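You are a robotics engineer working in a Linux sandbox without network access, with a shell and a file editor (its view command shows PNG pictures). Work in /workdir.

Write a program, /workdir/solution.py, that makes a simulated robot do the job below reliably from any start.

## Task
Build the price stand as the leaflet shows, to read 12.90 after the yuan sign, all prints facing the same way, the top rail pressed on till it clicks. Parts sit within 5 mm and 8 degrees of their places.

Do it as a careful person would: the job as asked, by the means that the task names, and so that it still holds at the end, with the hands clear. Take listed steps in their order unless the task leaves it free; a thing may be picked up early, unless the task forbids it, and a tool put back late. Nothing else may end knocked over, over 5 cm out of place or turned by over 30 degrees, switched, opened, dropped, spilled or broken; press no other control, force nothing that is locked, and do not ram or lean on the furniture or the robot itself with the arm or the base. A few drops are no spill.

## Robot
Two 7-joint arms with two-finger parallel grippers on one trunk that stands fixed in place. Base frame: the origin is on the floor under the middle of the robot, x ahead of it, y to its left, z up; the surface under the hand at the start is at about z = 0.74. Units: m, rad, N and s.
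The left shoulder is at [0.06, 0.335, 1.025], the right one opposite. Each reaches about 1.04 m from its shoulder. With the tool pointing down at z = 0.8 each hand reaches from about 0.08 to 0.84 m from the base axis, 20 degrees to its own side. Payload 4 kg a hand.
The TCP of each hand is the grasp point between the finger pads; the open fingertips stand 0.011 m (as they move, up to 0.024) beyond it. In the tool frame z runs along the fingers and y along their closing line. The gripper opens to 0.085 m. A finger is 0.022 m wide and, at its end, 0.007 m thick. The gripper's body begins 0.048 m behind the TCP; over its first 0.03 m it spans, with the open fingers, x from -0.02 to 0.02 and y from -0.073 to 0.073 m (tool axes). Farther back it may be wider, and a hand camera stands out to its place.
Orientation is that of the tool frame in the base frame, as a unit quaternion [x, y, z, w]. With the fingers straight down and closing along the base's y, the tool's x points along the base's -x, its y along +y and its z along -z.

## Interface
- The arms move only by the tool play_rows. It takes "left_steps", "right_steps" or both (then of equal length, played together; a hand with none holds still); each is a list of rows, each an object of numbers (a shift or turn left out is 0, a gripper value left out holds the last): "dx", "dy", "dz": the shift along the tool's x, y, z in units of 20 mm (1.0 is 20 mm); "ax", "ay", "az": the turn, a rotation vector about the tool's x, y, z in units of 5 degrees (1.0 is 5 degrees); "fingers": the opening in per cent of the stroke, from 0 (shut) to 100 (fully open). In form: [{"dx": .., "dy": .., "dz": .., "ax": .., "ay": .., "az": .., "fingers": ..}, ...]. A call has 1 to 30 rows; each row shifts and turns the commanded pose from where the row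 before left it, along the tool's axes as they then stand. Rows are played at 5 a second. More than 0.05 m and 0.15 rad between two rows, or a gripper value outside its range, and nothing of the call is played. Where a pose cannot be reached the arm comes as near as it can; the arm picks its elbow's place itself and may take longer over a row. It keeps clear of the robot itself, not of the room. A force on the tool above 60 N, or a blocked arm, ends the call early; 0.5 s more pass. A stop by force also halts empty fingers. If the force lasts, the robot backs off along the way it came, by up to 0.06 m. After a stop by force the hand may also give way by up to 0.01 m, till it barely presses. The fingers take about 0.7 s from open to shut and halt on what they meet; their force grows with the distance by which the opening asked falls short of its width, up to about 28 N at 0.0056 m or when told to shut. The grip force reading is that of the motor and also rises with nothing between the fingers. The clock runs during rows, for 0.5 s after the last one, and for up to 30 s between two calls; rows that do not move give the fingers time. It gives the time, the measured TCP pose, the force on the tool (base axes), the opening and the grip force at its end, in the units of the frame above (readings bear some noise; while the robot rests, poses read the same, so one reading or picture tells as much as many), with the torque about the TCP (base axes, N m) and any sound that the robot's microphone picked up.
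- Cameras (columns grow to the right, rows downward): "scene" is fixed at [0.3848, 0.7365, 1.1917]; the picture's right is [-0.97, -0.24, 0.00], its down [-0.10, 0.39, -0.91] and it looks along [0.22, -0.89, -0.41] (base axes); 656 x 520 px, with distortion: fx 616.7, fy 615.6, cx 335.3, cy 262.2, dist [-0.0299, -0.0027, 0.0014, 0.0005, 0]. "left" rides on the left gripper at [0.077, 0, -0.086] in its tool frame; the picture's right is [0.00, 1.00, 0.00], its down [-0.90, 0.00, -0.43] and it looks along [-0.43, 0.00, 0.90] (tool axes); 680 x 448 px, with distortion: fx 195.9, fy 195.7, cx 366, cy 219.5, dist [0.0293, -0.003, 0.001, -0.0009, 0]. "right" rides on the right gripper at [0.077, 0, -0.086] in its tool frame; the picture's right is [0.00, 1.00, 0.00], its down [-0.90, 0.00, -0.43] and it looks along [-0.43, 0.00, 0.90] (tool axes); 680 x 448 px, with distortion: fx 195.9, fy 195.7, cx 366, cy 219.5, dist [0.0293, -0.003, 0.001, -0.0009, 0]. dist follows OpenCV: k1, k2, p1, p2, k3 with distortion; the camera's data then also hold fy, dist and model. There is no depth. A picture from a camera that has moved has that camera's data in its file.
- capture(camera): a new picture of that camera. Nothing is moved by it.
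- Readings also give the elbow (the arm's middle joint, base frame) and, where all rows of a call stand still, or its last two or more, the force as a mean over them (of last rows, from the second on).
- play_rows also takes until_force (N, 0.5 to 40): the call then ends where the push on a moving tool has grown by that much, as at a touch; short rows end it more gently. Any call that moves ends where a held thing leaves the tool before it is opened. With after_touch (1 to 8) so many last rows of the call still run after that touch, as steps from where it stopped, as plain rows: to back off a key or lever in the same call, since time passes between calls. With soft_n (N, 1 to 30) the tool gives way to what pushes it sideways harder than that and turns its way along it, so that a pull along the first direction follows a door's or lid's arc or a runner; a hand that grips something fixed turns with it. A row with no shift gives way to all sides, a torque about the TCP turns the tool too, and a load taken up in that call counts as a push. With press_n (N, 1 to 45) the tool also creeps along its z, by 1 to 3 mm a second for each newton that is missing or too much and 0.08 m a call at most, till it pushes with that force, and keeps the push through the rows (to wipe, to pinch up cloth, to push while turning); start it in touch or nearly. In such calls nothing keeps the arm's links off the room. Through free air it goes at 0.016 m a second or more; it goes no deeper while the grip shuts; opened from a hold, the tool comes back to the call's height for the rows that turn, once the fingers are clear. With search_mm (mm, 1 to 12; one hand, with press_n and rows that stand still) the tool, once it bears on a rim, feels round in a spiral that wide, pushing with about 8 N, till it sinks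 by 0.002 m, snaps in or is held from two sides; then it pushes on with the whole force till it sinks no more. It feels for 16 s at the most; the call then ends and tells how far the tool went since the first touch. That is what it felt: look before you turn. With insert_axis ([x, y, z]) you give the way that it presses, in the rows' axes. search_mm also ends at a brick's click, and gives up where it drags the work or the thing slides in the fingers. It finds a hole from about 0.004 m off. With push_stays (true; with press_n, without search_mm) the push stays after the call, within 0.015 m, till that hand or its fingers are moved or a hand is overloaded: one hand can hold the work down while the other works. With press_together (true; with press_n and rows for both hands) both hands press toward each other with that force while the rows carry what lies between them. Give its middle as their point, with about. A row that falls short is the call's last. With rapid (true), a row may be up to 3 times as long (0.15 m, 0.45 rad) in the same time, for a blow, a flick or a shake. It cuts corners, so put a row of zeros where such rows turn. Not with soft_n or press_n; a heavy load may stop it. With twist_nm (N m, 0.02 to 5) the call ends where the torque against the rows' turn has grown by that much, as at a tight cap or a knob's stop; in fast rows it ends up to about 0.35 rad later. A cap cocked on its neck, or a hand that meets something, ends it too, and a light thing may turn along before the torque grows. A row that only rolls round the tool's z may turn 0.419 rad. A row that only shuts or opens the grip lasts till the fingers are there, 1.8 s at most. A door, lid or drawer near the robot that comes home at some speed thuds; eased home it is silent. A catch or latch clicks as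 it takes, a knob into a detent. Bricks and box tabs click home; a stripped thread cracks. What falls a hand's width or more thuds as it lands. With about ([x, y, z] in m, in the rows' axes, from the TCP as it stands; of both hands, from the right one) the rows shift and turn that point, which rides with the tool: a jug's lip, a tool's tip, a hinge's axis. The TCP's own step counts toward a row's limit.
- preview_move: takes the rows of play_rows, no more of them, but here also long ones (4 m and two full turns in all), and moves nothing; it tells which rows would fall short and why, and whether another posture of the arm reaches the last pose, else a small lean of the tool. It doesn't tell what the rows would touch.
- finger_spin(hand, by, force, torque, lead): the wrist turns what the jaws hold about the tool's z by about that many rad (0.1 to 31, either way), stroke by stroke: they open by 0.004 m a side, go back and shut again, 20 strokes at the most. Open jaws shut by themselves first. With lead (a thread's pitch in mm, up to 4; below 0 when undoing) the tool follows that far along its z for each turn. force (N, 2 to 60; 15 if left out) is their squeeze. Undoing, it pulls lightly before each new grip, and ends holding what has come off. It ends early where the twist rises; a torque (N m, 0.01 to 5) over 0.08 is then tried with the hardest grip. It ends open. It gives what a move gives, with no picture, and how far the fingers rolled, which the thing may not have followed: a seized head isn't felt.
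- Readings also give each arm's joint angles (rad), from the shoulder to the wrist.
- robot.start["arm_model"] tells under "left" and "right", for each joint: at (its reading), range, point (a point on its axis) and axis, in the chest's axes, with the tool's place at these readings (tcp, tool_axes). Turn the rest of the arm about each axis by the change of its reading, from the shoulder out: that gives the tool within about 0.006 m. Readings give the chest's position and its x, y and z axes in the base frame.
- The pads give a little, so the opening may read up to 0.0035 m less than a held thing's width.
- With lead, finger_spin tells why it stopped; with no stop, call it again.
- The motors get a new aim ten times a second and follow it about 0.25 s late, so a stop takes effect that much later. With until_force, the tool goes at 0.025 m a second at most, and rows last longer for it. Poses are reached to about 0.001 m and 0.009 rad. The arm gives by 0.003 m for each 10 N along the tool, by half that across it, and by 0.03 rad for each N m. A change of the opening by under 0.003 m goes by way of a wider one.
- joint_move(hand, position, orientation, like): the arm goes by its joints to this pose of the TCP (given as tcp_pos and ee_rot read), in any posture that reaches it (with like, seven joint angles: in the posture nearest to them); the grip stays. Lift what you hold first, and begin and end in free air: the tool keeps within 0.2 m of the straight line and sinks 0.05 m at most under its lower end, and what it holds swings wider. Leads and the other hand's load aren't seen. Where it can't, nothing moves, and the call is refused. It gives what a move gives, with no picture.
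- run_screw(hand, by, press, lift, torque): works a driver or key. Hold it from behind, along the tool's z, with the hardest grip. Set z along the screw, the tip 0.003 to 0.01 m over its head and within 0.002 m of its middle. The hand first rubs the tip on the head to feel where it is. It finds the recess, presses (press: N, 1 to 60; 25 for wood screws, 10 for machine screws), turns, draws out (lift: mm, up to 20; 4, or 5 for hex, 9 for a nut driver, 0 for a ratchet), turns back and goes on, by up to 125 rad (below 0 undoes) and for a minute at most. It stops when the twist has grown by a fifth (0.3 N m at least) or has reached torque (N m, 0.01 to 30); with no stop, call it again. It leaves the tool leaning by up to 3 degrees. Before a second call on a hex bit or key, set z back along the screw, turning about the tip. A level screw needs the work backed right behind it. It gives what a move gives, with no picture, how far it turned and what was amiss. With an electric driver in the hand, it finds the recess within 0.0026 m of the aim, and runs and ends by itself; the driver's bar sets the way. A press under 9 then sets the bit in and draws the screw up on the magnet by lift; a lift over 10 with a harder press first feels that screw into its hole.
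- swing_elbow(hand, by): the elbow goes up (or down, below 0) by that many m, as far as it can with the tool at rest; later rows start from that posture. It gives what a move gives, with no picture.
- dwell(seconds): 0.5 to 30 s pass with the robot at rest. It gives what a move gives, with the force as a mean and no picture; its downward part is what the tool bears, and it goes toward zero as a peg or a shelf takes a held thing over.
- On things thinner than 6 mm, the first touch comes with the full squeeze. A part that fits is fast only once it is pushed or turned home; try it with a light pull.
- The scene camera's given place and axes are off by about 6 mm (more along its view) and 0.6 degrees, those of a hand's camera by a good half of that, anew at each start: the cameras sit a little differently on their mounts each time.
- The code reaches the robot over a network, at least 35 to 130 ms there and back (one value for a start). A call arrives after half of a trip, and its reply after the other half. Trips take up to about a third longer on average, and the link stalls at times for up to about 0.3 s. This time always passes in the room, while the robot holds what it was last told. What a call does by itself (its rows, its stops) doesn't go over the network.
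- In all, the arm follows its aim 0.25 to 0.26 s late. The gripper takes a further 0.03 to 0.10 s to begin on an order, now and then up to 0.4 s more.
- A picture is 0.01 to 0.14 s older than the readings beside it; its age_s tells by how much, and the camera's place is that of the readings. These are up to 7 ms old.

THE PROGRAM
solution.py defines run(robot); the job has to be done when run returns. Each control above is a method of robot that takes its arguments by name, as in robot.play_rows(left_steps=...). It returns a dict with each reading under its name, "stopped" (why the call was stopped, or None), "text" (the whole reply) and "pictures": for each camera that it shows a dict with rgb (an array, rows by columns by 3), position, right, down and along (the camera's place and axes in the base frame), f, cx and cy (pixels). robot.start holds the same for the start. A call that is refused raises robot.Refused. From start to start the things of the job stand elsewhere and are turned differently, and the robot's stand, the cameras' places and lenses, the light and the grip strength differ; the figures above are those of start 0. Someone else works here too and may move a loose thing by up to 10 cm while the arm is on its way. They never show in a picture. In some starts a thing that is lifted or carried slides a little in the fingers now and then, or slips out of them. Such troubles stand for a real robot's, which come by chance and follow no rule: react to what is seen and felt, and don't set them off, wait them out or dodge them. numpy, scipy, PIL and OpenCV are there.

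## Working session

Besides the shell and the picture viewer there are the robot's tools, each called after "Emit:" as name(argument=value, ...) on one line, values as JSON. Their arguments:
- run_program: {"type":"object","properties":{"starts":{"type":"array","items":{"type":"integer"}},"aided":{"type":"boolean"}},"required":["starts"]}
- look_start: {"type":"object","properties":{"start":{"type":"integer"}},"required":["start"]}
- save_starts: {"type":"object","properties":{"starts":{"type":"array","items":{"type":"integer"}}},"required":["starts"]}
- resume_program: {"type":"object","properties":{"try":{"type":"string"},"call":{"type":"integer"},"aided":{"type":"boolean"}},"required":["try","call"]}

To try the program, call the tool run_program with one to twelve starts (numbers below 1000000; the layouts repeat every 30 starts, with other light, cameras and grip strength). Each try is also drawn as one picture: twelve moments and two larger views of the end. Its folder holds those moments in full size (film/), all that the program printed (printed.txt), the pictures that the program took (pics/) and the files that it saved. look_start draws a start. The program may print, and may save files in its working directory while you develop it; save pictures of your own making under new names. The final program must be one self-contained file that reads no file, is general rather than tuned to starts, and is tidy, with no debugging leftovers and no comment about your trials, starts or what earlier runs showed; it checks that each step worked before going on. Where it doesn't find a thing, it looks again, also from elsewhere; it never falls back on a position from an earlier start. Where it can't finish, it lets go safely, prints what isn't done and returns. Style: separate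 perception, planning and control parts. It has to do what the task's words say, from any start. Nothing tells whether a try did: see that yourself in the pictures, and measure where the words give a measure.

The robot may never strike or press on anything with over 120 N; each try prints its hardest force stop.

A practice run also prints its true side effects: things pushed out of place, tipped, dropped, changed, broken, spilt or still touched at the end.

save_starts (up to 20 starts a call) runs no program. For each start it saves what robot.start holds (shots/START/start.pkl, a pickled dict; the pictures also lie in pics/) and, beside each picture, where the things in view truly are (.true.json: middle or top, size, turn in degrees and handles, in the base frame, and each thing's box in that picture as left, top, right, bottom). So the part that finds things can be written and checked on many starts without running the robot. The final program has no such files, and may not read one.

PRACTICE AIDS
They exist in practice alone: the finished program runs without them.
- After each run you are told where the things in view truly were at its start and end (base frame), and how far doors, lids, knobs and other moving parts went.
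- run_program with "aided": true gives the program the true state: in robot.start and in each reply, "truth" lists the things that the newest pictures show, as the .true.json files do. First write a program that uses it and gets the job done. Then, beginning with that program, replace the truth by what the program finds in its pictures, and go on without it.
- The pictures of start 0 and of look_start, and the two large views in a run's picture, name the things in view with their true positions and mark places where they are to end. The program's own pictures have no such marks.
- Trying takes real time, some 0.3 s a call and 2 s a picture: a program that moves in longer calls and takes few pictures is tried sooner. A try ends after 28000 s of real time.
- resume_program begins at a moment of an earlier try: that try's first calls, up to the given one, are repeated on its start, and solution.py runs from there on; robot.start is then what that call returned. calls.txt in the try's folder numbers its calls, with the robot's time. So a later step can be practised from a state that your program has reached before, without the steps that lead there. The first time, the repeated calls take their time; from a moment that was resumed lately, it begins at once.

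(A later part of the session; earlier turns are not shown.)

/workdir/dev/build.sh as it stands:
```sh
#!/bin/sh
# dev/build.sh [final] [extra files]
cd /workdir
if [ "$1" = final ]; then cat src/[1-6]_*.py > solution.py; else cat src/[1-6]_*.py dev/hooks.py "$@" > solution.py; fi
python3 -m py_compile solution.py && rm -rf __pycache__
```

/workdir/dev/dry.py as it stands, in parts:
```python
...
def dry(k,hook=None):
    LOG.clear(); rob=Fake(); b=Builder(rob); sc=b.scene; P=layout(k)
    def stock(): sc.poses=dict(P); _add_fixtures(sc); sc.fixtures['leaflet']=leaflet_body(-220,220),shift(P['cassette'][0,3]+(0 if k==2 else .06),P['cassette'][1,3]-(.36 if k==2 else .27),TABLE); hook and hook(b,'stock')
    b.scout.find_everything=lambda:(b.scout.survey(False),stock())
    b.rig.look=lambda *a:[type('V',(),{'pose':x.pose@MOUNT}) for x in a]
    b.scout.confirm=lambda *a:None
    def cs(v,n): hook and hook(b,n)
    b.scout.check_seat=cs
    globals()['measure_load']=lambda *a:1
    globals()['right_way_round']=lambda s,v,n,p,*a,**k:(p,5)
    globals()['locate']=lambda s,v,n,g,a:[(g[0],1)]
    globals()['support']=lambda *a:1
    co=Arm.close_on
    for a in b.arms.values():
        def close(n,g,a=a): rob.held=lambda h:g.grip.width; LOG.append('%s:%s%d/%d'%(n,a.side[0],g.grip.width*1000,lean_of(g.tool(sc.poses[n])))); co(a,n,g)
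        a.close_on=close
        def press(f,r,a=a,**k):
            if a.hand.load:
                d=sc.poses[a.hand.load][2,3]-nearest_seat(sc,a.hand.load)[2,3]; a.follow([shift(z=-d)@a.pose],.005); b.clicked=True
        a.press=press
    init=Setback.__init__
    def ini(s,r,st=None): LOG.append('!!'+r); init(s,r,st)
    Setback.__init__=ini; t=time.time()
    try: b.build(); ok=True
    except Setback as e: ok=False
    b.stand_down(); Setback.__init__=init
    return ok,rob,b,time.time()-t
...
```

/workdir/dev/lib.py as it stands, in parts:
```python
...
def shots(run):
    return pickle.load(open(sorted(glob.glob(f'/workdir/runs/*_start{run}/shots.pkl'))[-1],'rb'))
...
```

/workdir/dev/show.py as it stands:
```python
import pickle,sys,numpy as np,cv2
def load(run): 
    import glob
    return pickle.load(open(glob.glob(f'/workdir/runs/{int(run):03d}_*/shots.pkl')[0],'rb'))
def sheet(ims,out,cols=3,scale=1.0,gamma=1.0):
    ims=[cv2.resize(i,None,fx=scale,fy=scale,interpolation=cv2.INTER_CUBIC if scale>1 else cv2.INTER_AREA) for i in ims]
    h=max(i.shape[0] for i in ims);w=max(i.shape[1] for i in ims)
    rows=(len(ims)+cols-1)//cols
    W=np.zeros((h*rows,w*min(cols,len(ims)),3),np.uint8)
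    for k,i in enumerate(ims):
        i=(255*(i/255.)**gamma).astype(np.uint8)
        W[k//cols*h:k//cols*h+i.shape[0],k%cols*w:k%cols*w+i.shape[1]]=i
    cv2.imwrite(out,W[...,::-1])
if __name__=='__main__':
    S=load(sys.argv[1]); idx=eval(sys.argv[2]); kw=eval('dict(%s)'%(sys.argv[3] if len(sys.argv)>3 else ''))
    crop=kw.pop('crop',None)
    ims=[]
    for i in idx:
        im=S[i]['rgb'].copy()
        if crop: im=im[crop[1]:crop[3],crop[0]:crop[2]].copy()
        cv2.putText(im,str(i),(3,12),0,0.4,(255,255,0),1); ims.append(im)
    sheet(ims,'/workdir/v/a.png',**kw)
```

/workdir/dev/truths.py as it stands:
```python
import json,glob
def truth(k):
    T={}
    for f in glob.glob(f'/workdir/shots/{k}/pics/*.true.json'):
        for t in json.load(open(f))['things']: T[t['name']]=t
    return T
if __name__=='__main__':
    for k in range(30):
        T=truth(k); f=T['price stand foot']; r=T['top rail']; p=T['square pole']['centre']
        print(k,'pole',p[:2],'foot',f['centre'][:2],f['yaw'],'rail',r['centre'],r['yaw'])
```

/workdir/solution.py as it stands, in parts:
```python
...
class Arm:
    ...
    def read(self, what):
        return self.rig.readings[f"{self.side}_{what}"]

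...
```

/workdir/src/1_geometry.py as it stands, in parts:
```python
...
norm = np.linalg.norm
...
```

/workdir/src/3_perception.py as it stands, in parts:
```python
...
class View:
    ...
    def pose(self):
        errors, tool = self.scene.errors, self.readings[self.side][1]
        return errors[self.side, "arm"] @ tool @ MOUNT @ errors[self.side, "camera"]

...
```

```bash
cd /workdir && sed -i "s/nearest_seat(sc,a.hand.load)/sc.nearest_seat(a.hand.load,sc.poses[a.hand.load])/; s/globals()\['measure_load'\]=lambda \*a:1/globals()['measure_load']=lambda *a,**k:1; globals()['unmoved']=lambda *a:None/" dev/dry.py && export OMP_NUM_THREADS=1 && (python3 dev/dry.py $(seq 0 14) > /tmp/d1.txt 2>&1 & python3 dev/dry.py $(seq 15 29) > /tmp/d2.txt 2>&1; wait); cat /tmp/d1.txt /tmp/d2.txt | cut -c1-220
```

```text
0 True clock 306 cpu 18 elbow-wall 0.30 foot:r28/15 cassette:l3/0 top rail:l20/0
1 True clock 292 cpu 13 elbow-wall 0.20 foot:l28/0 cassette:l3/0 top rail:l20/0
2 True clock 344 cpu 16 elbow-wall 0.13 top rail:l20/0 foot:l28/0 cassette:l50/15 tile 1:r5/20 top rail:l20/0
3 True clock 330 cpu 22 elbow-wall 0.24 top rail:l20/0 foot:r28/0 cassette:l3/0 top rail:l20/0
4 True clock 316 cpu 19 elbow-wall 0.18 top rail:l20/0 foot:l28/0 cassette:l3/0 top rail:l20/0
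5 True clock 309 cpu 14 elbow-wall 0.27 foot:r28/0 cassette:l3/0 top rail:l20/0
6 True clock 307 cpu 10 elbow-wall 0.24 cassette:l50/15 top rail:l20/0
7 True clock 309 cpu 16 elbow-wall 0.22 foot:r28/0 cassette:l50/15 tile 1:r5/20 top rail:l20/0
8 True clock 291 cpu 17 elbow-wall 0.20 foot:l28/0 cassette:l50/15 tile 1:r5/20 top rail:l20/0
9 True clock 281 cpu 14 elbow-wall 0.21 cassette:l3/0 top rail:l20/0
10 True clock 306 cpu 21 elbow-wall 0.22 foot:r28/0 cassette:l3/0 top rail:l38/24
11 True clock 326 cpu 16 elbow-wall 0.23 foot:l28/0 cassette:l50/15 top rail:l20/0
12 True clock 313 cpu 16 elbow-wall 0.26 foot:l28/0 cassette:l3/0 top rail:l38/24
13 True clock 279 cpu 17 elbow-wall 0.14 foot:r28/0 cassette:l3/0 top rail:l20/0
14 True clock 281 cpu 16 elbow-wall 0.20 foot:r28/0 cassette:l50/15 top rail:l38/24
15 True clock 291 cpu 17 elbow-wall 0.24 foot:l28/0 cassette:l50/15 top rail:l20/0
16 True clock 281 cpu 13 elbow-wall 0.20 foot:l28/0 cassette:l3/0 top rail:l20/0
17 True clock 295 cpu 10 elbow-wall 0.20 foot:l28/0 cassette:l50/15 tile 1:r5/20 top rail:l20/0
18 True clock 305 cpu 16 elbow-wall 0.22 foot:r28/0 cassette:l3/0 top rail:l20/0
19 True clock 288 cpu 11 elbow-wall 0.27 foot:r28/0 cassette:l3/0 top rail:l20/0
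20 True clock 294 cpu 11 elbow-wall 0.22 foot:r28/0 cassette:l3/0 top rail:l38/24
21 True clock 282 cpu 14 elbow-wall 0.21 foot:r28/0 cassette:l3/0 top rail:l20/0
22 True clock 260 cpu 10 elbow-wall 0.22 cassette:l3/0 top rail:l20/0
23 True clock 301 cpu 11 elbow-wall 0.20 foot:l28/0 cassette:l50/15 tile 1:r5/20 top rail:l20/0
24 True clock 289 cpu 19 elbow-wall 0.22 foot:r28/0 cassette:l3/0 top rail:l20/0
25 True clock 322 cpu 22 elbow-wall 0.22 foot:r28/0 cassette:l3/0 top rail:l20/0
26 True clock 326 cpu 19 elbow-wall 0.21 top rail:l20/0 foot:r28/0 cassette:l3/0 top rail:l20/0
27 True clock 284 cpu 17 elbow-wall 0.23 foot:l28/0 cassette:l50/15 top rail:l20/0
28 True clock 302 cpu 15 elbow-wall 0.13 foot:l28/0 cassette:l3/0 top rail:l38/24
29 True clock 307 cpu 22 elbow-wall 0.21 top rail:l20/0 foot:l28/0 cassette:l3/0 top rail:l20/0
```

```bash
cd /workdir && sh dev/build.sh && python3 -c "import ast;ast.parse(open('solution.py').read())"
```

```text
(no output)
```

Emit:
run_program(starts=[300,302,303,307,309,312], aided=true)

```text
start 300: the program ran to its end; ended at 500 s after 359 calls; force stops 0; side effects: none; picture: runs/020_start300/film.png
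truly, at the start (base frame, m): price stand foot middle [0.728, -0.066, 0.766], turned -85.0 degrees; square pole middle [0.555, 0.07, 0.788], turned -90.0 degrees; figure cassette middle [0.74, 0.16, 0.796], turned -90.0 degrees; yuan sign tile middle [0.55, -0.36, 0.777], turned -90.0 degrees; figure one tile middle [0.7, -0.24, 0.777], turned -90.0 degrees; figure two tile middle [0.625, -0.3, 0.777], turned -90.0 degrees; figure nine tile middle [0.55, -0.24, 0.777], turned -90.0 degrees; figure nought tile middle [0.625, -0.24, 0.777], turned -90.0 degrees; sale star middle [0.701, -0.345, 0.784], turned -90.0 degrees; name plate middle [0.555, 0.19, 0.764], turned -90.0 degrees; top rail middle [0.66, 0.201, 0.758], turned 69.0 degrees; figure five tile middle [0.55, -0.3, 0.777], turned -90.0 degrees; figure seven tile middle [0.625, -0.36, 0.777], turned -90.0 degrees; cup price ticket middle [0.645, 0.36, 0.767], turned -180.0 degrees
truly, at the end (base frame, m): price stand foot middle [0.441, -0.085, 0.766], turned -85.0 degrees; square pole middle [0.453, -0.084, 0.8], turned -85.0 degrees; figure cassette middle [0.453, -0.084, 0.864], turned -84.0 degrees; yuan sign tile middle [0.446, -0.005, 0.882], turned -85.0 degrees; figure one tile middle [0.45, -0.044, 0.882], turned -85.0 degrees; figure two tile middle [0.453, -0.084, 0.882], turned -84.0 degrees; figure nine tile middle [0.457, -0.123, 0.882], turned -84.0 degrees; figure nought tile middle [0.461, -0.163, 0.882], turned -84.0 degrees; sale star middle [0.455, -0.083, 0.956], turned -84.0 degrees; name plate middle [0.399, -0.089, 0.776], turned -85.0 degrees; top rail middle [0.453, -0.084, 0.918], turned 96.0 degrees; figure five tile middle [0.55, -0.3, 0.777], turned -90.0 degrees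; green paper cup middle [0.555, 0.527, 0.765], turned -105.0 degrees; figure seven tile middle [0.625, -0.36, 0.777], turned -90.0 degrees; cup price ticket middle [0.645, 0.36, 0.767], turned -180.0 degrees; shelf divider middle [0.665, 0.405, 0.791], turned 0.0 degrees
The price stand is built.

start 302: the program ran to its end; ended at 771 s after 505 calls; force stops 0; side effects: none; picture: runs/020_start302/film.png
truly, at the start (base frame, m): price stand foot middle [0.494, -0.031, 0.766], turned 86.0 degrees; square pole middle [0.605, 0.17, 0.788], turned -90.0 degrees; figure cassette middle [0.79, 0.26, 0.796], turned -90.0 degrees; yuan sign tile middle [0.6, -0.26, 0.777], turned -90.0 degrees; figure one tile middle [0.75, -0.14, 0.777], turned -90.0 degrees; figure two tile middle [0.675, -0.2, 0.777], turned -90.0 degrees; figure nine tile middle [0.6, -0.14, 0.777], turned -90.0 degrees; figure nought tile middle [0.675, -0.14, 0.777], turned -90.0 degrees; sale star middle [0.751, -0.245, 0.784], turned -90.0 degrees; name plate middle [0.605, 0.29, 0.764], turned -90.0 degrees; top rail middle [0.581, 0.099, 0.752], turned -175.0 degrees; figure five tile middle [0.6, -0.2, 0.777], turned -90.0 degrees; figure seven tile middle [0.675, -0.26, 0.777], turned -90.0 degrees; cup price ticket middle [0.695, 0.46, 0.767], turned -180.0 degrees; shelf divider middle [0.715, 0.505, 0.791], turned 0.0 degrees
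truly, at the end (base frame, m): price stand foot middle [0.484, 0.01, 0.766], turned 86.0 degrees; square pole middle [0.472, 0.011, 0.8], turned -94.0 degrees; figure cassette middle [0.472, 0.011, 0.864], turned 85.0 degrees; yuan sign tile middle [0.466, -0.069, 0.882], turned 86.0 degrees; figure one tile middle [0.468, -0.029, 0.882], turned 85.0 degrees; figure two tile middle [0.472, 0.012, 0.882], turned 85.0 degrees; figure nine tile middle [0.475, 0.051, 0.882], turned 85.0 degrees; figure nought tile middle [0.479, 0.091, 0.882], turned 85.0 degrees; sale star middle [0.472, 0.011, 0.956], turned 85.0 degrees; name plate middle [0.526, 0.007, 0.776], turned 86.0 degrees; top rail middle [0.472, 0.011, 0.918], turned 85.0 degrees; figure five tile middle [0.6, -0.2, 0.777], turned -90.0 degrees; figure seven tile middle [0.675, -0.26, 0.777], turned -90.0 degrees; cup price ticket middle [0.695, 0.46, 0.767], turned -180.0 degrees; green paper cup middle [0.605, 0.627, 0.765], turned -105.0 degrees; shelf divider middle [0.715, 0.505, 0.791], turned 0.0 degrees
solution.py:2184: UserWarning: Gimbal lock detected. Setting third angle to zero since it is not possible to uniquely determine all angles.
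  _log(name, getattr(self, 'side', ''), *map(_s, a)); _ST['d'] += 1
The price stand is built.

start 303: the program ran to its end; ended at 1079 s after 626 calls; force stops 0; side effects: none; picture: runs/020_start303/film.png
truly, at the start (base frame, m): price stand foot middle [0.68, -0.032, 0.766], turned -108.0 degrees; square pole middle [0.555, 0.12, 0.788], turned -90.0 degrees; figure cassette middle [0.74, 0.21, 0.796], turned -90.0 degrees; yuan sign tile middle [0.55, -0.31, 0.777], turned -90.0 degrees; figure one tile middle [0.7, -0.19, 0.777], turned -90.0 degrees; figure two tile middle [0.625, -0.25, 0.777], turned -90.0 degrees; figure nine tile middle [0.55, -0.19, 0.777], turned -90.0 degrees; figure nought tile middle [0.625, -0.19, 0.777], turned -90.0 degrees; sale star middle [0.701, -0.295, 0.784], turned -90.0 degrees; name plate middle [0.555, 0.24, 0.764], turned -90.0 degrees; top rail middle [0.443, -0.05, 0.752], turned 90.0 degrees; figure five tile middle [0.55, -0.25, 0.777], turned -90.0 degrees; figure seven tile middle [0.625, -0.31, 0.777], turned -90.0 degrees; cup price ticket middle [0.645, 0.41, 0.767], turned -180.0 degrees; shelf divider middle [0.665, 0.455, 0.791], turned 0.0 degrees; shelf divider middle [0.665, 0.5, 0.791], turned 0.0 degrees
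truly, at the end (base frame, m): price stand foot middle [0.443, -0.021, 0.766], turned -109.0 degrees; square pole middle [0.454, -0.026, 0.801], turned -109.0 degrees; figure cassette middle [0.454, -0.027, 0.865], turned -109.0 degrees; yuan sign tile middle [0.48, 0.049, 0.884], turned -109.0 degrees; figure one tile middle [0.467, 0.011, 0.883], turned -109.0 degrees; figure two tile middle [0.454, -0.027, 0.882], turned -109.0 degrees; figure nine tile middle [0.44, -0.065, 0.881], turned -109.0 degrees; figure nought tile middle [0.428, -0.102, 0.88], turned -109.0 degrees; sale star middle [0.701, -0.295, 0.784], turned -90.0 degrees; name plate middle [0.403, -0.007, 0.776], turned -109.0 degrees; top rail middle [0.427, -0.103, 0.918], turned -110.0 degrees; figure five tile middle [0.55, -0.25, 0.777], turned -90.0 degrees; figure seven tile middle [0.625, -0.31, 0.777], turned -90.0 degrees; shelf divider middle [0.665, 0.455, 0.791], turned 0.0 degrees
solution.py:2184: UserWarning: Gimbal lock detected. Setting third angle to zero since it is not possible to uniquely determine all angles.
  _log(name, getattr(self, 'side', ''), *map(_s, a)); _ST['d'] += 1
Stopped (top rail: the top rail didn't go in). Not done: top rail, star.

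start 307: the program ran to its end; ended at 611 s after 395 calls; force stops 0; side effects: none; picture: runs/020_start307/film.png
truly, at the start (base frame, m): price stand foot middle [0.621, -0.014, 0.766], turned 155.0 degrees; square pole middle [0.605, 0.17, 0.788], turned -90.0 degrees; figure cassette middle [0.79, 0.26, 0.796], turned -90.0 degrees; yuan sign tile middle [0.6, -0.26, 0.777], turned -90.0 degrees; figure one tile middle [0.75, -0.14, 0.777], turned -90.0 degrees; figure two tile middle [0.675, -0.2, 0.777], turned -90.0 degrees; figure nine tile middle [0.6, -0.14, 0.777], turned -90.0 degrees; figure nought tile middle [0.675, -0.14, 0.777], turned -90.0 degrees; sale star middle [0.751, -0.245, 0.784], turned -90.0 degrees; name plate middle [0.605, 0.29, 0.764], turned -90.0 degrees; top rail middle [0.664, 0.29, 0.758], turned -86.0 degrees; figure five tile middle [0.6, -0.2, 0.777], turned -90.0 degrees; figure seven tile middle [0.675, -0.26, 0.777], turned -90.0 degrees; cup price ticket middle [0.695, 0.46, 0.767], turned -180.0 degrees; shelf divider middle [0.715, 0.505, 0.791], turned 0.0 degrees
truly, at the end (base frame, m): price stand foot middle [0.485, 0.027, 0.766], turned 154.0 degrees; square pole middle [0.48, 0.016, 0.8], turned 64.0 degrees; figure cassette middle [0.48, 0.016, 0.864], turned 153.0 degrees; yuan sign tile middle [0.551, -0.02, 0.882], turned 153.0 degrees; figure one tile middle [0.516, -0.002, 0.882], turned 153.0 degrees; figure two tile middle [0.481, 0.016, 0.882], turned 153.0 degrees; figure nine tile middle [0.445, 0.035, 0.882], turned 153.0 degrees; figure nought tile middle [0.408, 0.053, 0.882], turned 153.0 degrees; sale star middle [0.479, 0.015, 0.956], turned 153.0 degrees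; name plate middle [0.504, 0.066, 0.776], turned 154.0 degrees; top rail middle [0.48, 0.016, 0.918], turned 153.0 degrees; figure five tile middle [0.6, -0.2, 0.777], turned -90.0 degrees; figure seven tile middle [0.675, -0.26, 0.777], turned -90.0 degrees; cup price ticket middle [0.695, 0.46, 0.767], turned -180.0 degrees; shelf divider middle [0.715, 0.505, 0.791], turned 0.0 degrees; shelf divider middle [0.715, 0.55, 0.791], turned 0.0 degrees
The price stand is built.

start 309: the program ran to its end; ended at 451 s after 303 calls; force stops 0; side effects: none; picture: runs/020_start309/film.png
truly, at the start (base frame, m): price stand foot middle [0.421, 0.019, 0.766], turned 144.0 degrees; square pole middle [0.555, 0.17, 0.788], turned -90.0 degrees; figure cassette middle [0.74, 0.26, 0.796], turned -90.0 degrees; yuan sign tile middle [0.55, -0.26, 0.777], turned -90.0 degrees; figure one tile middle [0.7, -0.14, 0.777], turned -90.0 degrees; figure two tile middle [0.625, -0.2, 0.777], turned -90.0 degrees; figure nine tile middle [0.55, -0.14, 0.777], turned -90.0 degrees; figure nought tile middle [0.625, -0.14, 0.777], turned -90.0 degrees; sale star middle [0.701, -0.245, 0.784], turned -90.0 degrees; name plate middle [0.555, 0.29, 0.764], turned -90.0 degrees; top rail middle [0.649, 0.084, 0.756], turned 91.0 degrees; figure five tile middle [0.55, -0.2, 0.777], turned -90.0 degrees; figure seven tile middle [0.625, -0.26, 0.777], turned -90.0 degrees
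truly, at the end (base frame, m): price stand foot middle [0.421, 0.019, 0.766], turned 144.0 degrees; square pole middle [0.414, 0.01, 0.8], turned -126.0 degrees; figure cassette middle [0.414, 0.01, 0.864], turned 144.0 degrees; yuan sign tile middle [0.479, -0.037, 0.882], turned 144.0 degrees; figure one tile middle [0.447, -0.014, 0.882], turned 144.0 degrees; figure two tile middle [0.414, 0.01, 0.882], turned 144.0 degrees; figure nine tile middle [0.382, 0.033, 0.882], turned 144.0 degrees; figure nought tile middle [0.349, 0.057, 0.882], turned 144.0 degrees; sale star middle [0.414, 0.01, 0.956], turned 143.0 degrees; name plate middle [0.446, 0.054, 0.776], turned 144.0 degrees; top rail middle [0.414, 0.01, 0.918], turned 144.0 degrees; figure five tile middle [0.55, -0.2, 0.777], turned -90.0 degrees; figure seven tile middle [0.625, -0.26, 0.777], turned -90.0 degrees; cup price ticket middle [0.645, 0.46, 0.767], turned -180.0 degrees; shelf divider middle [0.665, 0.505, 0.791], turned 0.0 degrees
The price stand is built.

start 312: the program ran to its end; ended at 524 s after 374 calls; force stops 0; side effects: none; picture: runs/020_start312/film.png
truly, at the start (base frame, m): price stand foot middle [0.43, -0.141, 0.766], turned 123.0 degrees; square pole middle [0.555, 0.07, 0.788], turned -90.0 degrees; figure cassette middle [0.74, 0.16, 0.796], turned -90.0 degrees; yuan sign tile middle [0.55, -0.36, 0.777], turned -90.0 degrees; figure one tile middle [0.7, -0.24, 0.777], turned -90.0 degrees; figure two tile middle [0.625, -0.3, 0.777], turned -90.0 degrees; figure nine tile middle [0.55, -0.24, 0.777], turned -90.0 degrees; figure nought tile middle [0.625, -0.24, 0.777], turned -90.0 degrees; sale star middle [0.701, -0.345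, 0.784], turned -90.0 degrees; name plate middle [0.555, 0.19, 0.764], turned -90.0 degrees; top rail middle [0.868, 0.252, 0.752], turned -79.0 degrees; figure five tile middle [0.55, -0.3, 0.777], turned -90.0 degrees; figure seven tile middle [0.625, -0.36, 0.777], turned -90.0 degrees; cup price ticket middle [0.645, 0.36, 0.767], turned -180.0 degrees; shelf divider middle [0.665, 0.405, 0.791], turned 0.0 degrees; shelf divider middle [0.665, 0.45, 0.791], turned 0.0 degrees
truly, at the end (base frame, m): price stand foot middle [0.451, -0.088, 0.766], turned 120.0 degrees; square pole middle [0.441, -0.094, 0.8], turned -150.0 degrees; figure cassette middle [0.441, -0.094, 0.864], turned 120.0 degrees; yuan sign tile middle [0.482, -0.163, 0.882], turned 120.0 degrees; figure one tile middle [0.462, -0.129, 0.882], turned 120.0 degrees; figure two tile middle [0.441, -0.094, 0.882], turned 120.0 degrees; figure nine tile middle [0.421, -0.06, 0.882], turned 120.0 degrees; figure nought tile middle [0.401, -0.025, 0.882], turned 121.0 degrees; sale star middle [0.442, -0.094, 0.956], turned 120.0 degrees; name plate middle [0.489, -0.067, 0.776], turned 120.0 degrees; top rail middle [0.441, -0.094, 0.918], turned 120.0 degrees; figure five tile middle [0.55, -0.3, 0.777], turned -90.0 degrees; figure seven tile middle [0.625, -0.36, 0.777], turned -90.0 degrees; green paper cup middle [0.555, 0.527, 0.765], turned -105.0 degrees; cup price ticket middle [0.645, 0.36, 0.767], turned -180.0 degrees; shelf divider middle [0.665, 0.405, 0.791], turned 0.0 degrees
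The price stand is built.
```

```bash
cd /workdir && cat > dev/sum.sh <<'E'
#!/bin/sh
# brief story of runs: dev/sum.sh 020
for d in /workdir/runs/$1_start$2*; do echo "== $d $(tail -1 $d/printed.txt | cut -c1-100)"
grep -E "SETBACK|find_again|hand_over|tamp |set_down|show |left the tool|leant|heard: [^s]|Traceback|Error|free_itself|stock \['|study " $d/log.txt | sed -E 's/ +/ /g; s/; the commanded pose.*//; s/\. play_ (left|right) \{[^}]*\} \[[^]]*\] [0-9.]+ \[[^]]*\]/\1/; s/ \([-0-9 .|]*\)//g' | cut -c1-130 | tr '\n' ';' | fold -w 4000; echo; done
E
sh dev/sum.sh 020
```

```text
== /workdir/runs/020_start300 The price stand is built.
 100.0 study foot;
== /workdir/runs/020_start302 The price stand is built.
 43.3 stock ['tile 1', 'tile 1']; 155.5 set_down left ; 161.7 left ['stopped in row 1 (left hand): the held thing left the tool; 161.7 SETBACK the top rail left the fingers; 163.3 find_again top rail; 176.0 study top rail; 201.8 set_down left ; 233.5 study foot; 353.0 left ['stopped in row 8 (left hand): the held thing left the tool; 353.0 SETBACK the cassette left the fingers; 354.6 find_again cassette; 362.9 study cassette; 393.6 hand_over left; 393.6 show left;
== /workdir/runs/020_start303 Stopped (top rail: the top rail didn't go in). Not done: top rail, star.
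 86.9 set_down left ; 128.8 study foot; 310.4 right ['stopped in row 3 (right hand): the held thing left the tool; 310.4 SETBACK the tile 2 left the fingers; 312.0 find_again tile 2; 320.4 study tile 2; 368.1 hand_over right; 589.6 tamp top rail; 665.6 tamp top rail; 746.6 tamp top rail; 826.5 tamp top rail; 906.2 SETBACK the top rail didn't go in; 937.2 SETBACK the top rail didn't go in; 973.2 SETBACK the top rail didn't go in;1064.2 SETBACK top rail: the top rail didn't go in;
== /workdir/runs/020_start307 The price stand is built.
 43.5 stock ['tile 1', 'tile 1']; 153.2 study foot; 371.5 find_again tile 2; 372.6 right ['stopped in row 1 (right hand): the held thing left the tool; 381.8 study tile 2;
== /workdir/runs/020_start309 The price stand is built.

== /workdir/runs/020_start312 The price stand is built.
 94.7 study foot;
```

```bash
cd /workdir && sed -n '/do_step  cassette/,/do_step  tile yuan/p' runs/020_start303/log.txt | cut -c1-190 | tail -14;  sed -n '/do_step  top rail/,$p' runs/020_start303/log.txt | cut -c1-190 | head -70
```

```text
 201.2      close_on left cassette grasp(left w4 o24 (0.0 5.2 70.3|180.0 0.0 180.0))
 204.2        . play_ left {'until_force': 5} [744.7 211.5 816.7] 0.0241 [-0.5, -0.4, 0.3]  []
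 206.8    insert  left
 210.9      go left [ 458.  -26.  938.   -0.   -0. -110.] j67 [  67. -111.] ey 0.171
 210.9      confirm foot [30, 31] sup 0.72 moved (-0.8 -0.6 -0.1|0.0 -0.0 0.1) ERR [-1.   1.8 -0.5] -0.3
 210.9      confirm pole [30, 31] sup 0.68 moved (0.1 -0.1 -0.1|0.1 0.0 -0.0) ERR [-0.6  2.1  1. ] -0.6
 210.9      load cassette [30, 31] sup 0.87 slid (0.0 -0.4 -0.2|-0.1 0.4 -0.0) ERR [-0.9  0.9  1.1] 0.1 off seat (0.7 0.9 52.5|-0.2 0.4 -0.3)
 215.2      confirm foot [32, 33] sup 0.71 moved (1.0 0.5 0.1|0.0 0.0 -0.2) ERR [-0.8  0.7 -0.4] -0.5
 215.2      confirm pole [32, 33] sup 0.59 moved (-0.1 -0.0 0.3|0.0 -0.1 -0.0) ERR [-0.4  1.2  1.4] -0.8
 215.2      load cassette [32, 33] sup 0.87 slid (-0.1 0.0 0.6|-0.2 0.5 -0.1) ERR [-0.6  1.7  1. ] 0.1 off seat (-0.5 -0.0 34.2|-0.4 -0.0 -0.1)
 217.6      . play_ left {'until_force': 4} [457.  -24.8 907.7] 0.0038 [0.0, -0.5, -1.4]  []
 221.4      . play_ left {'press_n': 10.0} [458.  -25.8 884.7] 0.0038 [0.2, 0.5, 9.6]  []
 224.0      check_seat cassette [34, 35] sup 0.88 off seat (0.4 -0.3 0.1|-0.7 0.0 -0.1) home ERR [-0.7  1.8  1. ] 0.1
 224.0  do_step  tile yuan
 484.0  do_step  top rail
 484.0    take_hold  top rail
 492.8      go right [ 580. -138.  919.   42.   -0.   60.] j67 [ 71. -85.] ey -0.2971
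 496.0      go left [449. 291. 807.  -0.   0. -90.] j67 [ 36. -70.] ey 0.2342
 496.0      confirm top rail [86] sup 0.65 moved (0.0 -0.2 0.0|0.0 0.1 -0.1) ERR [  0.2 -73.4   1.1] -179.8
 496.0      close_on left top rail grasp(left w20 o40 (0.0 0.0 25.9|180.0 0.0 180.0))
 499.2        . play_ left {'until_force': 5} [450.  289.8 767.6] 0.0402 [-0.4, -0.6, 0.0]  []
 501.8    insert  left
 506.1      go left [ 454.  -23.  966.   -1.    0. -109.] j67 [  72. -100.] ey 0.1332
 506.1      confirm foot [87, 88] sup 0.66 moved (-1.6 -0.9 0.8|0.0 -0.0 -0.1) ERR [-0.2  2.   0.2] -0.3
 506.1      confirm cassette [87, 88] sup 0.89 moved (1.6 -0.5 -0.9|-0.2 0.8 -0.0) ERR [-1.1  2.1  1. ] -0.3
 506.1      load top rail [87, 88] sup 0.63 slid (-0.5 0.2 0.4|-0.4 0.2 -0.0) ERR [-23.7 -68.5   1.8] 180.0 off seat (-2.7 0.6 32.7|-0.1 -0.6 0.3)
 509.1      confirm foot [89, 90] sup 0.64 moved (0.0 0.1 0.3|0.0 -0.0 -0.0) ERR [-0.2  2.   0.4] -0.3
 509.1      confirm cassette [89, 90] sup 0.90 moved (0.2 -0.1 -0.1|-0.2 0.0 0.1) ERR [-1.1  1.9  1.2] -0.2
 509.1      load top rail [89, 90] sup 0.53 slid (-0.5 0.3 0.4|-0.3 0.0 -0.1) ERR [-24.6 -67.9   1.3] 179.5 off seat (-0.4 0.1 12.1|0.3 -0.2 -0.3)
 511.7      . play_ left {'until_force': 4} [452.2 -26.  939.9] 0.0198 [-0.9, -1.1, 1.8]  []
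 513.5      . play_ left {'press_n': 5} [452.7 -26.2 939.5] 0.0198 [0.5, -1.1, 4.7]  []
 530.2      . play_ left {'press_n': 15.0, 'search_mm': 4} [452.3 -26.8 938.2] 0.0198 [0.0, -2.0, 7.2]  ['the left tool went since the first touch: [-0.0002, -0.0004, -0.0014]']
 532.9      . play_ left {'press_n': 15.0} [453.5 -27.  937.7] 0.0198 [-0.3, 0.6, 14.8]  []
 535.9      check_seat top rail [91, 92] sup 0.51 off seat (-0.0 0.8 5.3|-1.3 -3.9 -0.0) out ERR [-24.6 -69.9   6.5] 179.8
 535.9    take_hold  top rail
 544.2      . swing left {} [467.  219.8 868.4] 0.0 [0.9, -0.6, -0.9] [0.3214, 0.3273, 1.3577] []
 544.2      go left [467. 220. 867. -42.  -0.   0.] j67 [  67. -120.] ey 0.3273
 552.5      go right [ 457.  -21.  978.   -3.    3. -109.] j67 [76. 29.] ey -0.2075
 552.5      confirm top rail [93] sup 0.61 moved (-0.0 0.9 0.0|-0.0 0.1 0.0) ERR [-23.7 -70.2   6.5] 179.9
 552.5      close_on right top rail grasp(right w20 o40 (0.0 0.0 25.9|180.0 0.0 180.0))
 556.5        . play_ right {'until_force': 5} [456.9 -22.9 938.2] 0.0402 [0.3, -0.3, 0.4]  []
 559.1    insert  right
 560.1      go right [ 454.  -24.  966.    0.    0. -109.] j67 [68. 30.] ey -0.2205
 560.1      confirm foot [94, 95] sup 0.74 moved (1.6 0.7 -0.0|-0.0 0.0 0.2) ERR [-0.   0.2  0.4] -0.1
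 560.1      confirm cassette [94, 95] sup 0.84 moved (-0.6 0.6 -0.0|-0.3 -0.2 -0.7) ERR [ 0.2 -0.4  1.2] -0.7
 560.1      load top rail [94, 95] sup 0.60 slid (-0.5 0.5 0.1|0.1 -0.6 0.2) ERR [-23.9 -69.3   2.2] -179.9 off seat (-0.8 -1.2 32.1|0.5 -0.5 0.7)
 563.2      confirm foot [96, 97] sup 0.74 moved (-0.1 0.2 -0.0|-0.0 0.0 -0.0) ERR [0.2 0.3 0.4] -0.1
 563.2      confirm cassette [96, 97] sup 0.86 moved (-0.2 0.1 -0.0|0.2 0.0 0.0) ERR [ 0.3 -0.2  1.1] -0.6
 563.2      load top rail [96, 97] sup 0.62 slid (-0.7 0.9 -0.2|-0.2 -0.7 0.2) ERR [-24.  -69.3   1. ] -179.7 off seat (-0.1 0.1 12.8|-0.5 -0.0 -0.1)
 565.6      . play_ right {'until_force': 4} [454.9 -25.5 939.8] 0.0201 [-0.2, -0.1, 0.5]  []
 567.6      . play_ right {'press_n': 5} [454.7 -24.8 939.4] 0.0201 [-0.5, -1.0, 5.1]  []
 584.4      . play_ right {'press_n': 15.0, 'search_mm': 4} [455.1 -22.7 937.8] 0.0197 [-2.0, -1.5, 8.4]  ['the right tool went since the first touch: [0.0004, 0.0021, -0.0016]']
 587.0      . play_ right {'press_n': 15.0} [455.9 -22.1 937.4] 0.0197 [-1.4, -2.8, 14.4]  []
 589.6      check_seat top rail [98, 99] sup 0.52 off seat (-3.6 0.8 4.1|-0.4 -2.6 -0.3) high ERR [-24.1 -68.6   4.2] -179.9
 589.6    tamp  top rail
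 598.2      go right [ 605. -105.  911.   26.   15.   60.] j67 [  89. -114.] ey -0.2355
 603.7      go left [ 457.  -22.  979.   -0.    0. -110.] j67 [  74. -108.] ey 0.1662
 609.2      . play_ left {'until_force': 3} [456.8 -21.9 956.5] 0.0 [-0.2, -0.8, -0.1]  []
 612.8      . play_ left {'press_n': 22.5} [458.9 -24.6 947.5] 0.0 [-1.0, 1.1, 23.5]  []
 614.0      check_seat top rail [100, 101] sup 0.57 off seat (-4.0 -1.4 5.5|-0.9 -3.7 0.3) out ERR [-24.8 -68.4   6.7] 179.7
 614.0    take_hold  top rail
 620.0      go left [468. 218. 867. -42.  -0.   0.] j67 [  67. -121.] ey 0.3269
 627.9      go right [ 457.  -17.  978.   -3.    2. -109.] j67 [77. 28.] ey -0.2047
 627.9      confirm top rail [102] sup 0.61 moved (0.0 0.6 0.1|-0.0 0.1 -0.2) ERR [-24.3 -68.6   6.7] 179.5
 627.9      close_on right top rail grasp(right w20 o40 (0.0 0.0 25.9|180.0 0.0 180.0))
 630.7        . play_ right {'until_force': 5} [457.  -19.5 938.5] 0.0399 [-0.3, 0.5, 0.6]  []
 633.3    insert  right
 635.1      go right [ 455.  -25.  966.    0.    0. -110.] j67 [69. 29.] ey -0.2241
 635.1      confirm foot [103, 104] sup 0.76 moved (0.0 0.1 -0.0|-0.0 0.0 -0.0) ERR [0.2 0.2 0.4] -0.2
 635.1      confirm cassette [103, 104] sup 0.86 moved (-0.1 -0.0 0.0|0.2 -0.0 -0.0) ERR [ 0.2 -0.1  1.1] -0.7
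 635.1      load top rail [103, 104] sup 0.58 slid (-0.4 0.9 0.1|-0.0 -0.4 -0.3) ERR [-24.1 -68.8   2.6] 179.2 off seat (-0.6 1.2 32.5|-0.1 -0.4 -0.1)
 639.7      confirm foot [105, 106] sup 0.74 moved (0.2 -0.1 -0.1|-0.0 0.0 0.0) ERR [0.1 0.  0.3] -0.2
 639.7      confirm cassette [105, 106] sup 0.85 moved (-0.2 0.1 0.1|0.0 0.0 -0.0) ERR [ 0.2 -0.1  1.2] -0.7
 639.7      load top rail [105, 106] sup 0.61 slid (-0.4 0.8 -0.7|-0.1 -0.3 0.1) ERR [-23.6 -68.6   0.9] 179.6 off seat (-0.5 -0.1 11.8|0.1 -0.1 0.3)
 641.8      . play_ right {'until_force': 4} [453.7 -24.7 940.1] 0.0196 [-0.4, -0.1, 0.8]  []
 643.6      . play_ right {'press_n': 5} [453.9 -25.1 939.7] 0.0196 [-0.1, -0.8, 4.8]  []
 660.4      . play_ right {'press_n': 15.0, 'search_mm': 4} [454.2 -24.  938.1] 0.0196 [0.4, -0.4, 7.1]  ['the right tool went since the first touch: [0.0005, 0.0012, -0.0014]']
 663.0      . play_ right {'press_n': 15.0} [455.3 -23.6 937.9] 0.0196 [-0.2, -1.0, 15.5]  []
 665.6      check_seat top rail [107, 108] sup 0.53 off seat (-1.9 1.0 4.3|-0.2 -2.5 0.3) high ERR [-23.9 -68.2   4.4] 179.6
 665.6    tamp  top rail
 675.0      go right [ 605. -105.  911.   26.   15.   60.] j67 [  89. -114.] ey -0.2361
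 680.4      go left [ 456.  -23.  980.   -0.    0. -110.] j67 [  74. -108.] ey 0.1618
 684.8      . play_ left {'until_force': 3} [456.5 -23.4 956.5] 0.0 [0.3, 0.1, -0.3]  []
 688.4      . play_ left {'press_n': 22.5} [457.8 -25.8 947.6] 0.0 [-0.7, 1.0, 22.9]  []
```

View /workdir/runs/020_start303/film.png

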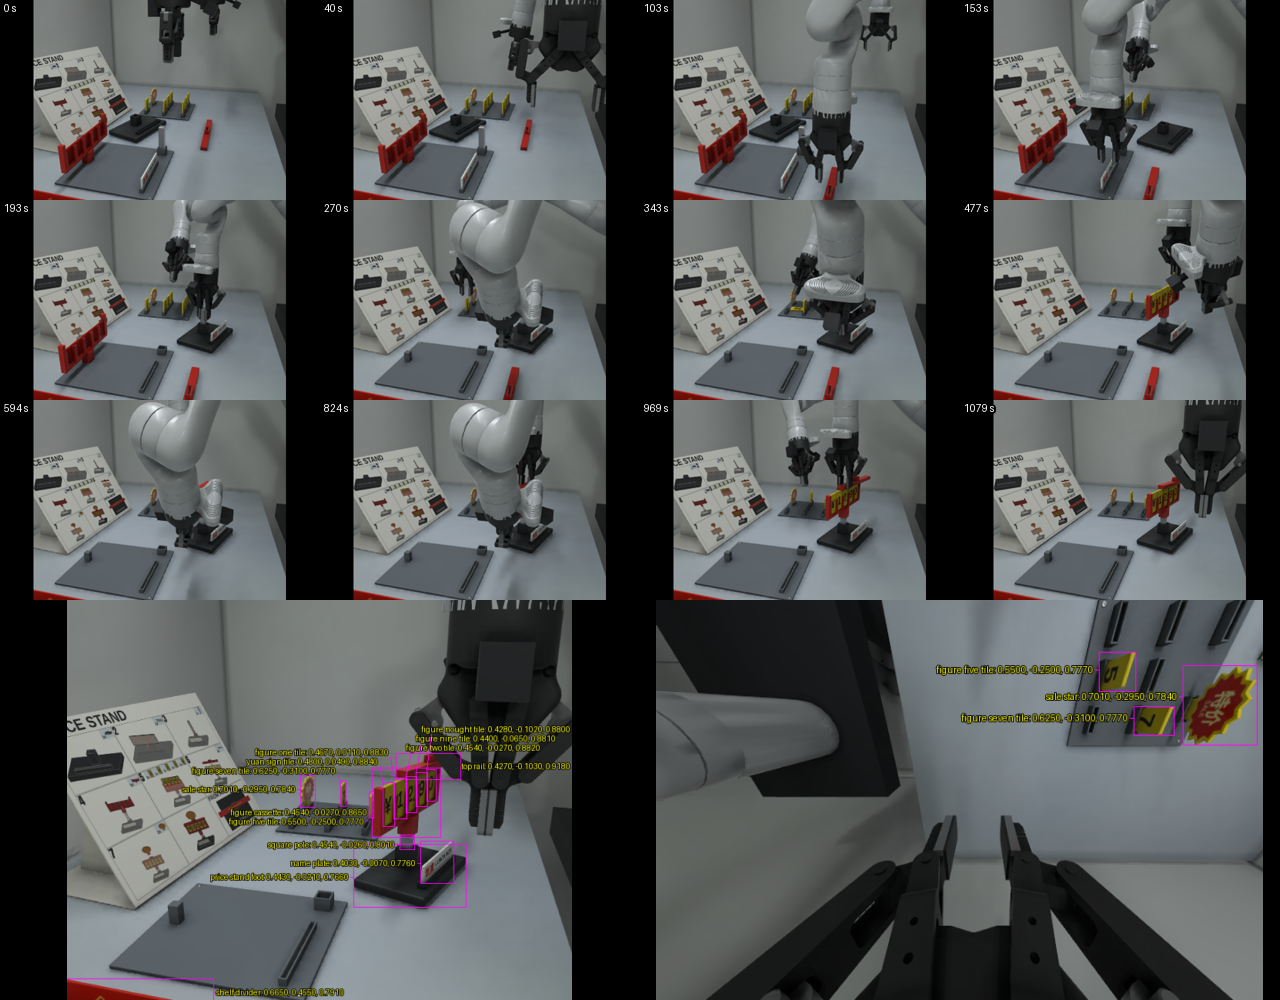

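```bash
cd /workdir && sed -n '/do_step  foot/,/do_step  name plate/p' runs/020_start303/log.txt | cut -c1-190; cat > dev/t25.py <<'E'
exec(open('/workdir/dev/lib.py').read())
S=shots(int(sys.argv[1])); 
for n in sys.argv[2:]:
  last=None
  for k,s in enumerate(S):
    t=s['truth'].get(n)
    if t and (last is None or norm(np.array(t['centre'])-last)>.002): print(n,k,s['clock'],t['centre'],t['yaw']); last=np.array(t['centre'])
E
python3 dev/t25.py 303 'top rail' foot | head -20; for s in 300 302 307 309 312; do echo $s; python3 dev/t25.py $s 'top rail' foot; done
```

```text
  44.2  do_step  foot
  44.2    take_hold  top rail
  76.9      go right [ 360. -370. 1000.   -0.   -0.  -90.] j67 [64. 97.] ey -0.349
  80.5      go left [442. -49. 806.  -0.  -0.  90.] j67 [52. 27.] ey 0.1746
  80.5      confirm top rail [10] sup 0.92 moved (-0.8 -0.3 0.6|0.0 -0.0 -0.1) ERR [-0.6  1.6  1.2] -179.6
  80.5      close_on left top rail grasp(left w20 o40 (0.0 0.0 25.9|180.0 0.0 0.0))
  84.5        . play_ left {'until_force': 5} [442.2 -48.7 767.5] 0.0403 [0.7, 0.2, -0.6]  []
  86.9    set_down  left 
  97.3      go left [450. 290. 792.   0.  -0.  90.] j67 [33. 55.] ey 0.3912
 100.8      . play_ left {'until_force': 3} [449.4 290.4 767.6] 0.0197 [-0.7, 0.5, -0.3]  []
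 103.0    take_hold  foot 
 105.4      go left [ 360.  370. 1000.    0.   -0.   90.] j67 [64. 93.] ey 0.3553
 109.0      go right [ 692.  -35.  826.    0.    0. -108.] j67 [82. 42.] ey -0.195
 109.0      confirm foot [11] sup 0.93 moved (0.2 -0.6 -0.1|0.0 -0.0 0.0) ERR [-0.   0.6 -0.4] -0.3
 109.0      close_on right foot grasp(right w28 o48 (0.0 12.0 46.6|180.0 0.0 180.0))
 113.2        . play_ right {'until_force': 5} [690.8 -35.1 786.3] 0.048 [-1.0, -0.4, -0.4]  []
 121.0    . play_ right {'until_force': 28} [554.4 -30.5 787.7] 0.0283 [12.8, -1.3, -0.1]  []
 125.9    . play_ right {'until_force': 28} [452.5 -27.7 788. ] 0.0283 [13.4, -0.1, 2.3]  []
 128.8    study  foot (441.9 -23.3 740.0|0.0 0.0 -109.1)
 130.6      go right [ 522. -116.  861.   -0.    0. -120.] j67 [54. 25.] ey -0.2705
 132.8      go right [326. -64. 861.  -0.   0. -90.] j67 [43. 28.] ey -0.2533
 139.4      go right [347. -92. 868.  26.  15. 120.] j67 [ 49. -48.] ey -0.296
 139.4      way round foot [12, 13, 14] (442.2 -20.5 740.1|0.0 0.0 -109.2) lead 1.7 sup 0.73
 139.4  do_step  name plate
top rail 0 10.1 [0.443, -0.05, 0.752] 90.0
top rail 11 109.0 [0.45, 0.288, 0.752] 90.0
top rail 86 496.0 [0.449, 0.364, 0.752] 90.0
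top rail 87 506.1 [0.478, 0.047, 0.95] 71.0
top rail 89 509.1 [0.478, 0.044, 0.93] 71.0
top rail 91 535.9 [0.479, 0.046, 0.918] 71.0
top rail 94 560.1 [0.478, 0.045, 0.949] 71.0
top rail 96 563.2 [0.479, 0.044, 0.931] 70.0
top rail 98 589.6 [0.481, 0.047, 0.919] 70.0
top rail 103 635.1 [0.48, 0.044, 0.949] 71.0
top rail 105 639.7 [0.478, 0.044, 0.93] 71.0
top rail 107 665.6 [0.48, 0.045, 0.919] 71.0
top rail 109 689.6 [0.479, 0.047, 0.918] 71.0
top rail 112 715.1 [0.479, 0.044, 0.95] 71.0
top rail 114 720.0 [0.479, 0.045, 0.931] 71.0
top rail 116 746.6 [0.479, 0.046, 0.918] 71.0
top rail 121 790.3 [0.48, 0.047, 0.951] 71.0
top rail 123 794.8 [0.479, 0.047, 0.929] 71.0
top rail 125 800.1 [0.479, 0.046, 0.931] 71.0
top rail 127 826.5 [0.479, 0.048, 0.918] 70.0
300
top rail 0 10.8 [0.66, 0.201, 0.758] 69.0
top rail 85 434.2 [0.453, -0.082, 0.951] 95.0
top rail 87 439.0 [0.453, -0.082, 0.93] 96.0
top rail 89 446.5 [0.453, -0.084, 0.918] 96.0
foot 0 10.8 [0.728, -0.066, 0.766] -85.0
foot 11 102.2 [0.441, -0.085, 0.766] -85.0
302
top rail 0 10.3 [0.581, 0.099, 0.752] -175.0
top rail 21 166.9 [0.583, 0.098, 0.752] -175.0
top rail 28 220.8 [0.451, 0.291, 0.752] -145.0
top rail 120 703.1 [0.469, 0.011, 0.953] 86.0
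top rail 122 710.0 [0.472, 0.009, 0.931] 86.0
top rail 125 713.4 [0.471, 0.011, 0.93] 86.0
top rail 126 720.9 [0.472, 0.011, 0.918] 86.0
foot 0 10.3 [0.494, -0.031, 0.766] 86.0
foot 29 235.2 [0.484, 0.01, 0.766] 86.0
307
top rail 0 10.8 [0.664, 0.29, 0.758] -86.0
top rail 92 526.4 [0.482, 0.017, 0.949] 153.0
top rail 94 530.1 [0.481, 0.016, 0.932] 154.0
top rail 98 542.3 [0.48, 0.016, 0.918] 153.0
foot 0 10.8 [0.621, -0.014, 0.766] 155.0
foot 21 155.1 [0.485, 0.027, 0.766] 154.0
309
top rail 0 10.4 [0.649, 0.084, 0.756] 91.0
top rail 69 372.4 [0.414, 0.009, 0.952] 143.0
top rail 71 376.3 [0.414, 0.01, 0.931] 145.0
top rail 73 383.9 [0.414, 0.01, 0.918] 145.0
foot 0 10.4 [0.421, 0.019, 0.766] 144.0
312
top rail 0 11.1 [0.868, 0.252, 0.752] -79.0
top rail 83 452.5 [0.445, -0.093, 0.948] 120.0
top rail 85 456.4 [0.442, -0.095, 0.929] 121.0
top rail 87 461.9 [0.442, -0.095, 0.931] 121.0
top rail 89 467.4 [0.44, -0.094, 0.93] 120.0
top rail 91 476.8 [0.441, -0.094, 0.918] 121.0
foot 0 11.1 [0.43, -0.141, 0.766] 123.0
foot 11 102.1 [0.451, -0.088, 0.766] 120.0
```

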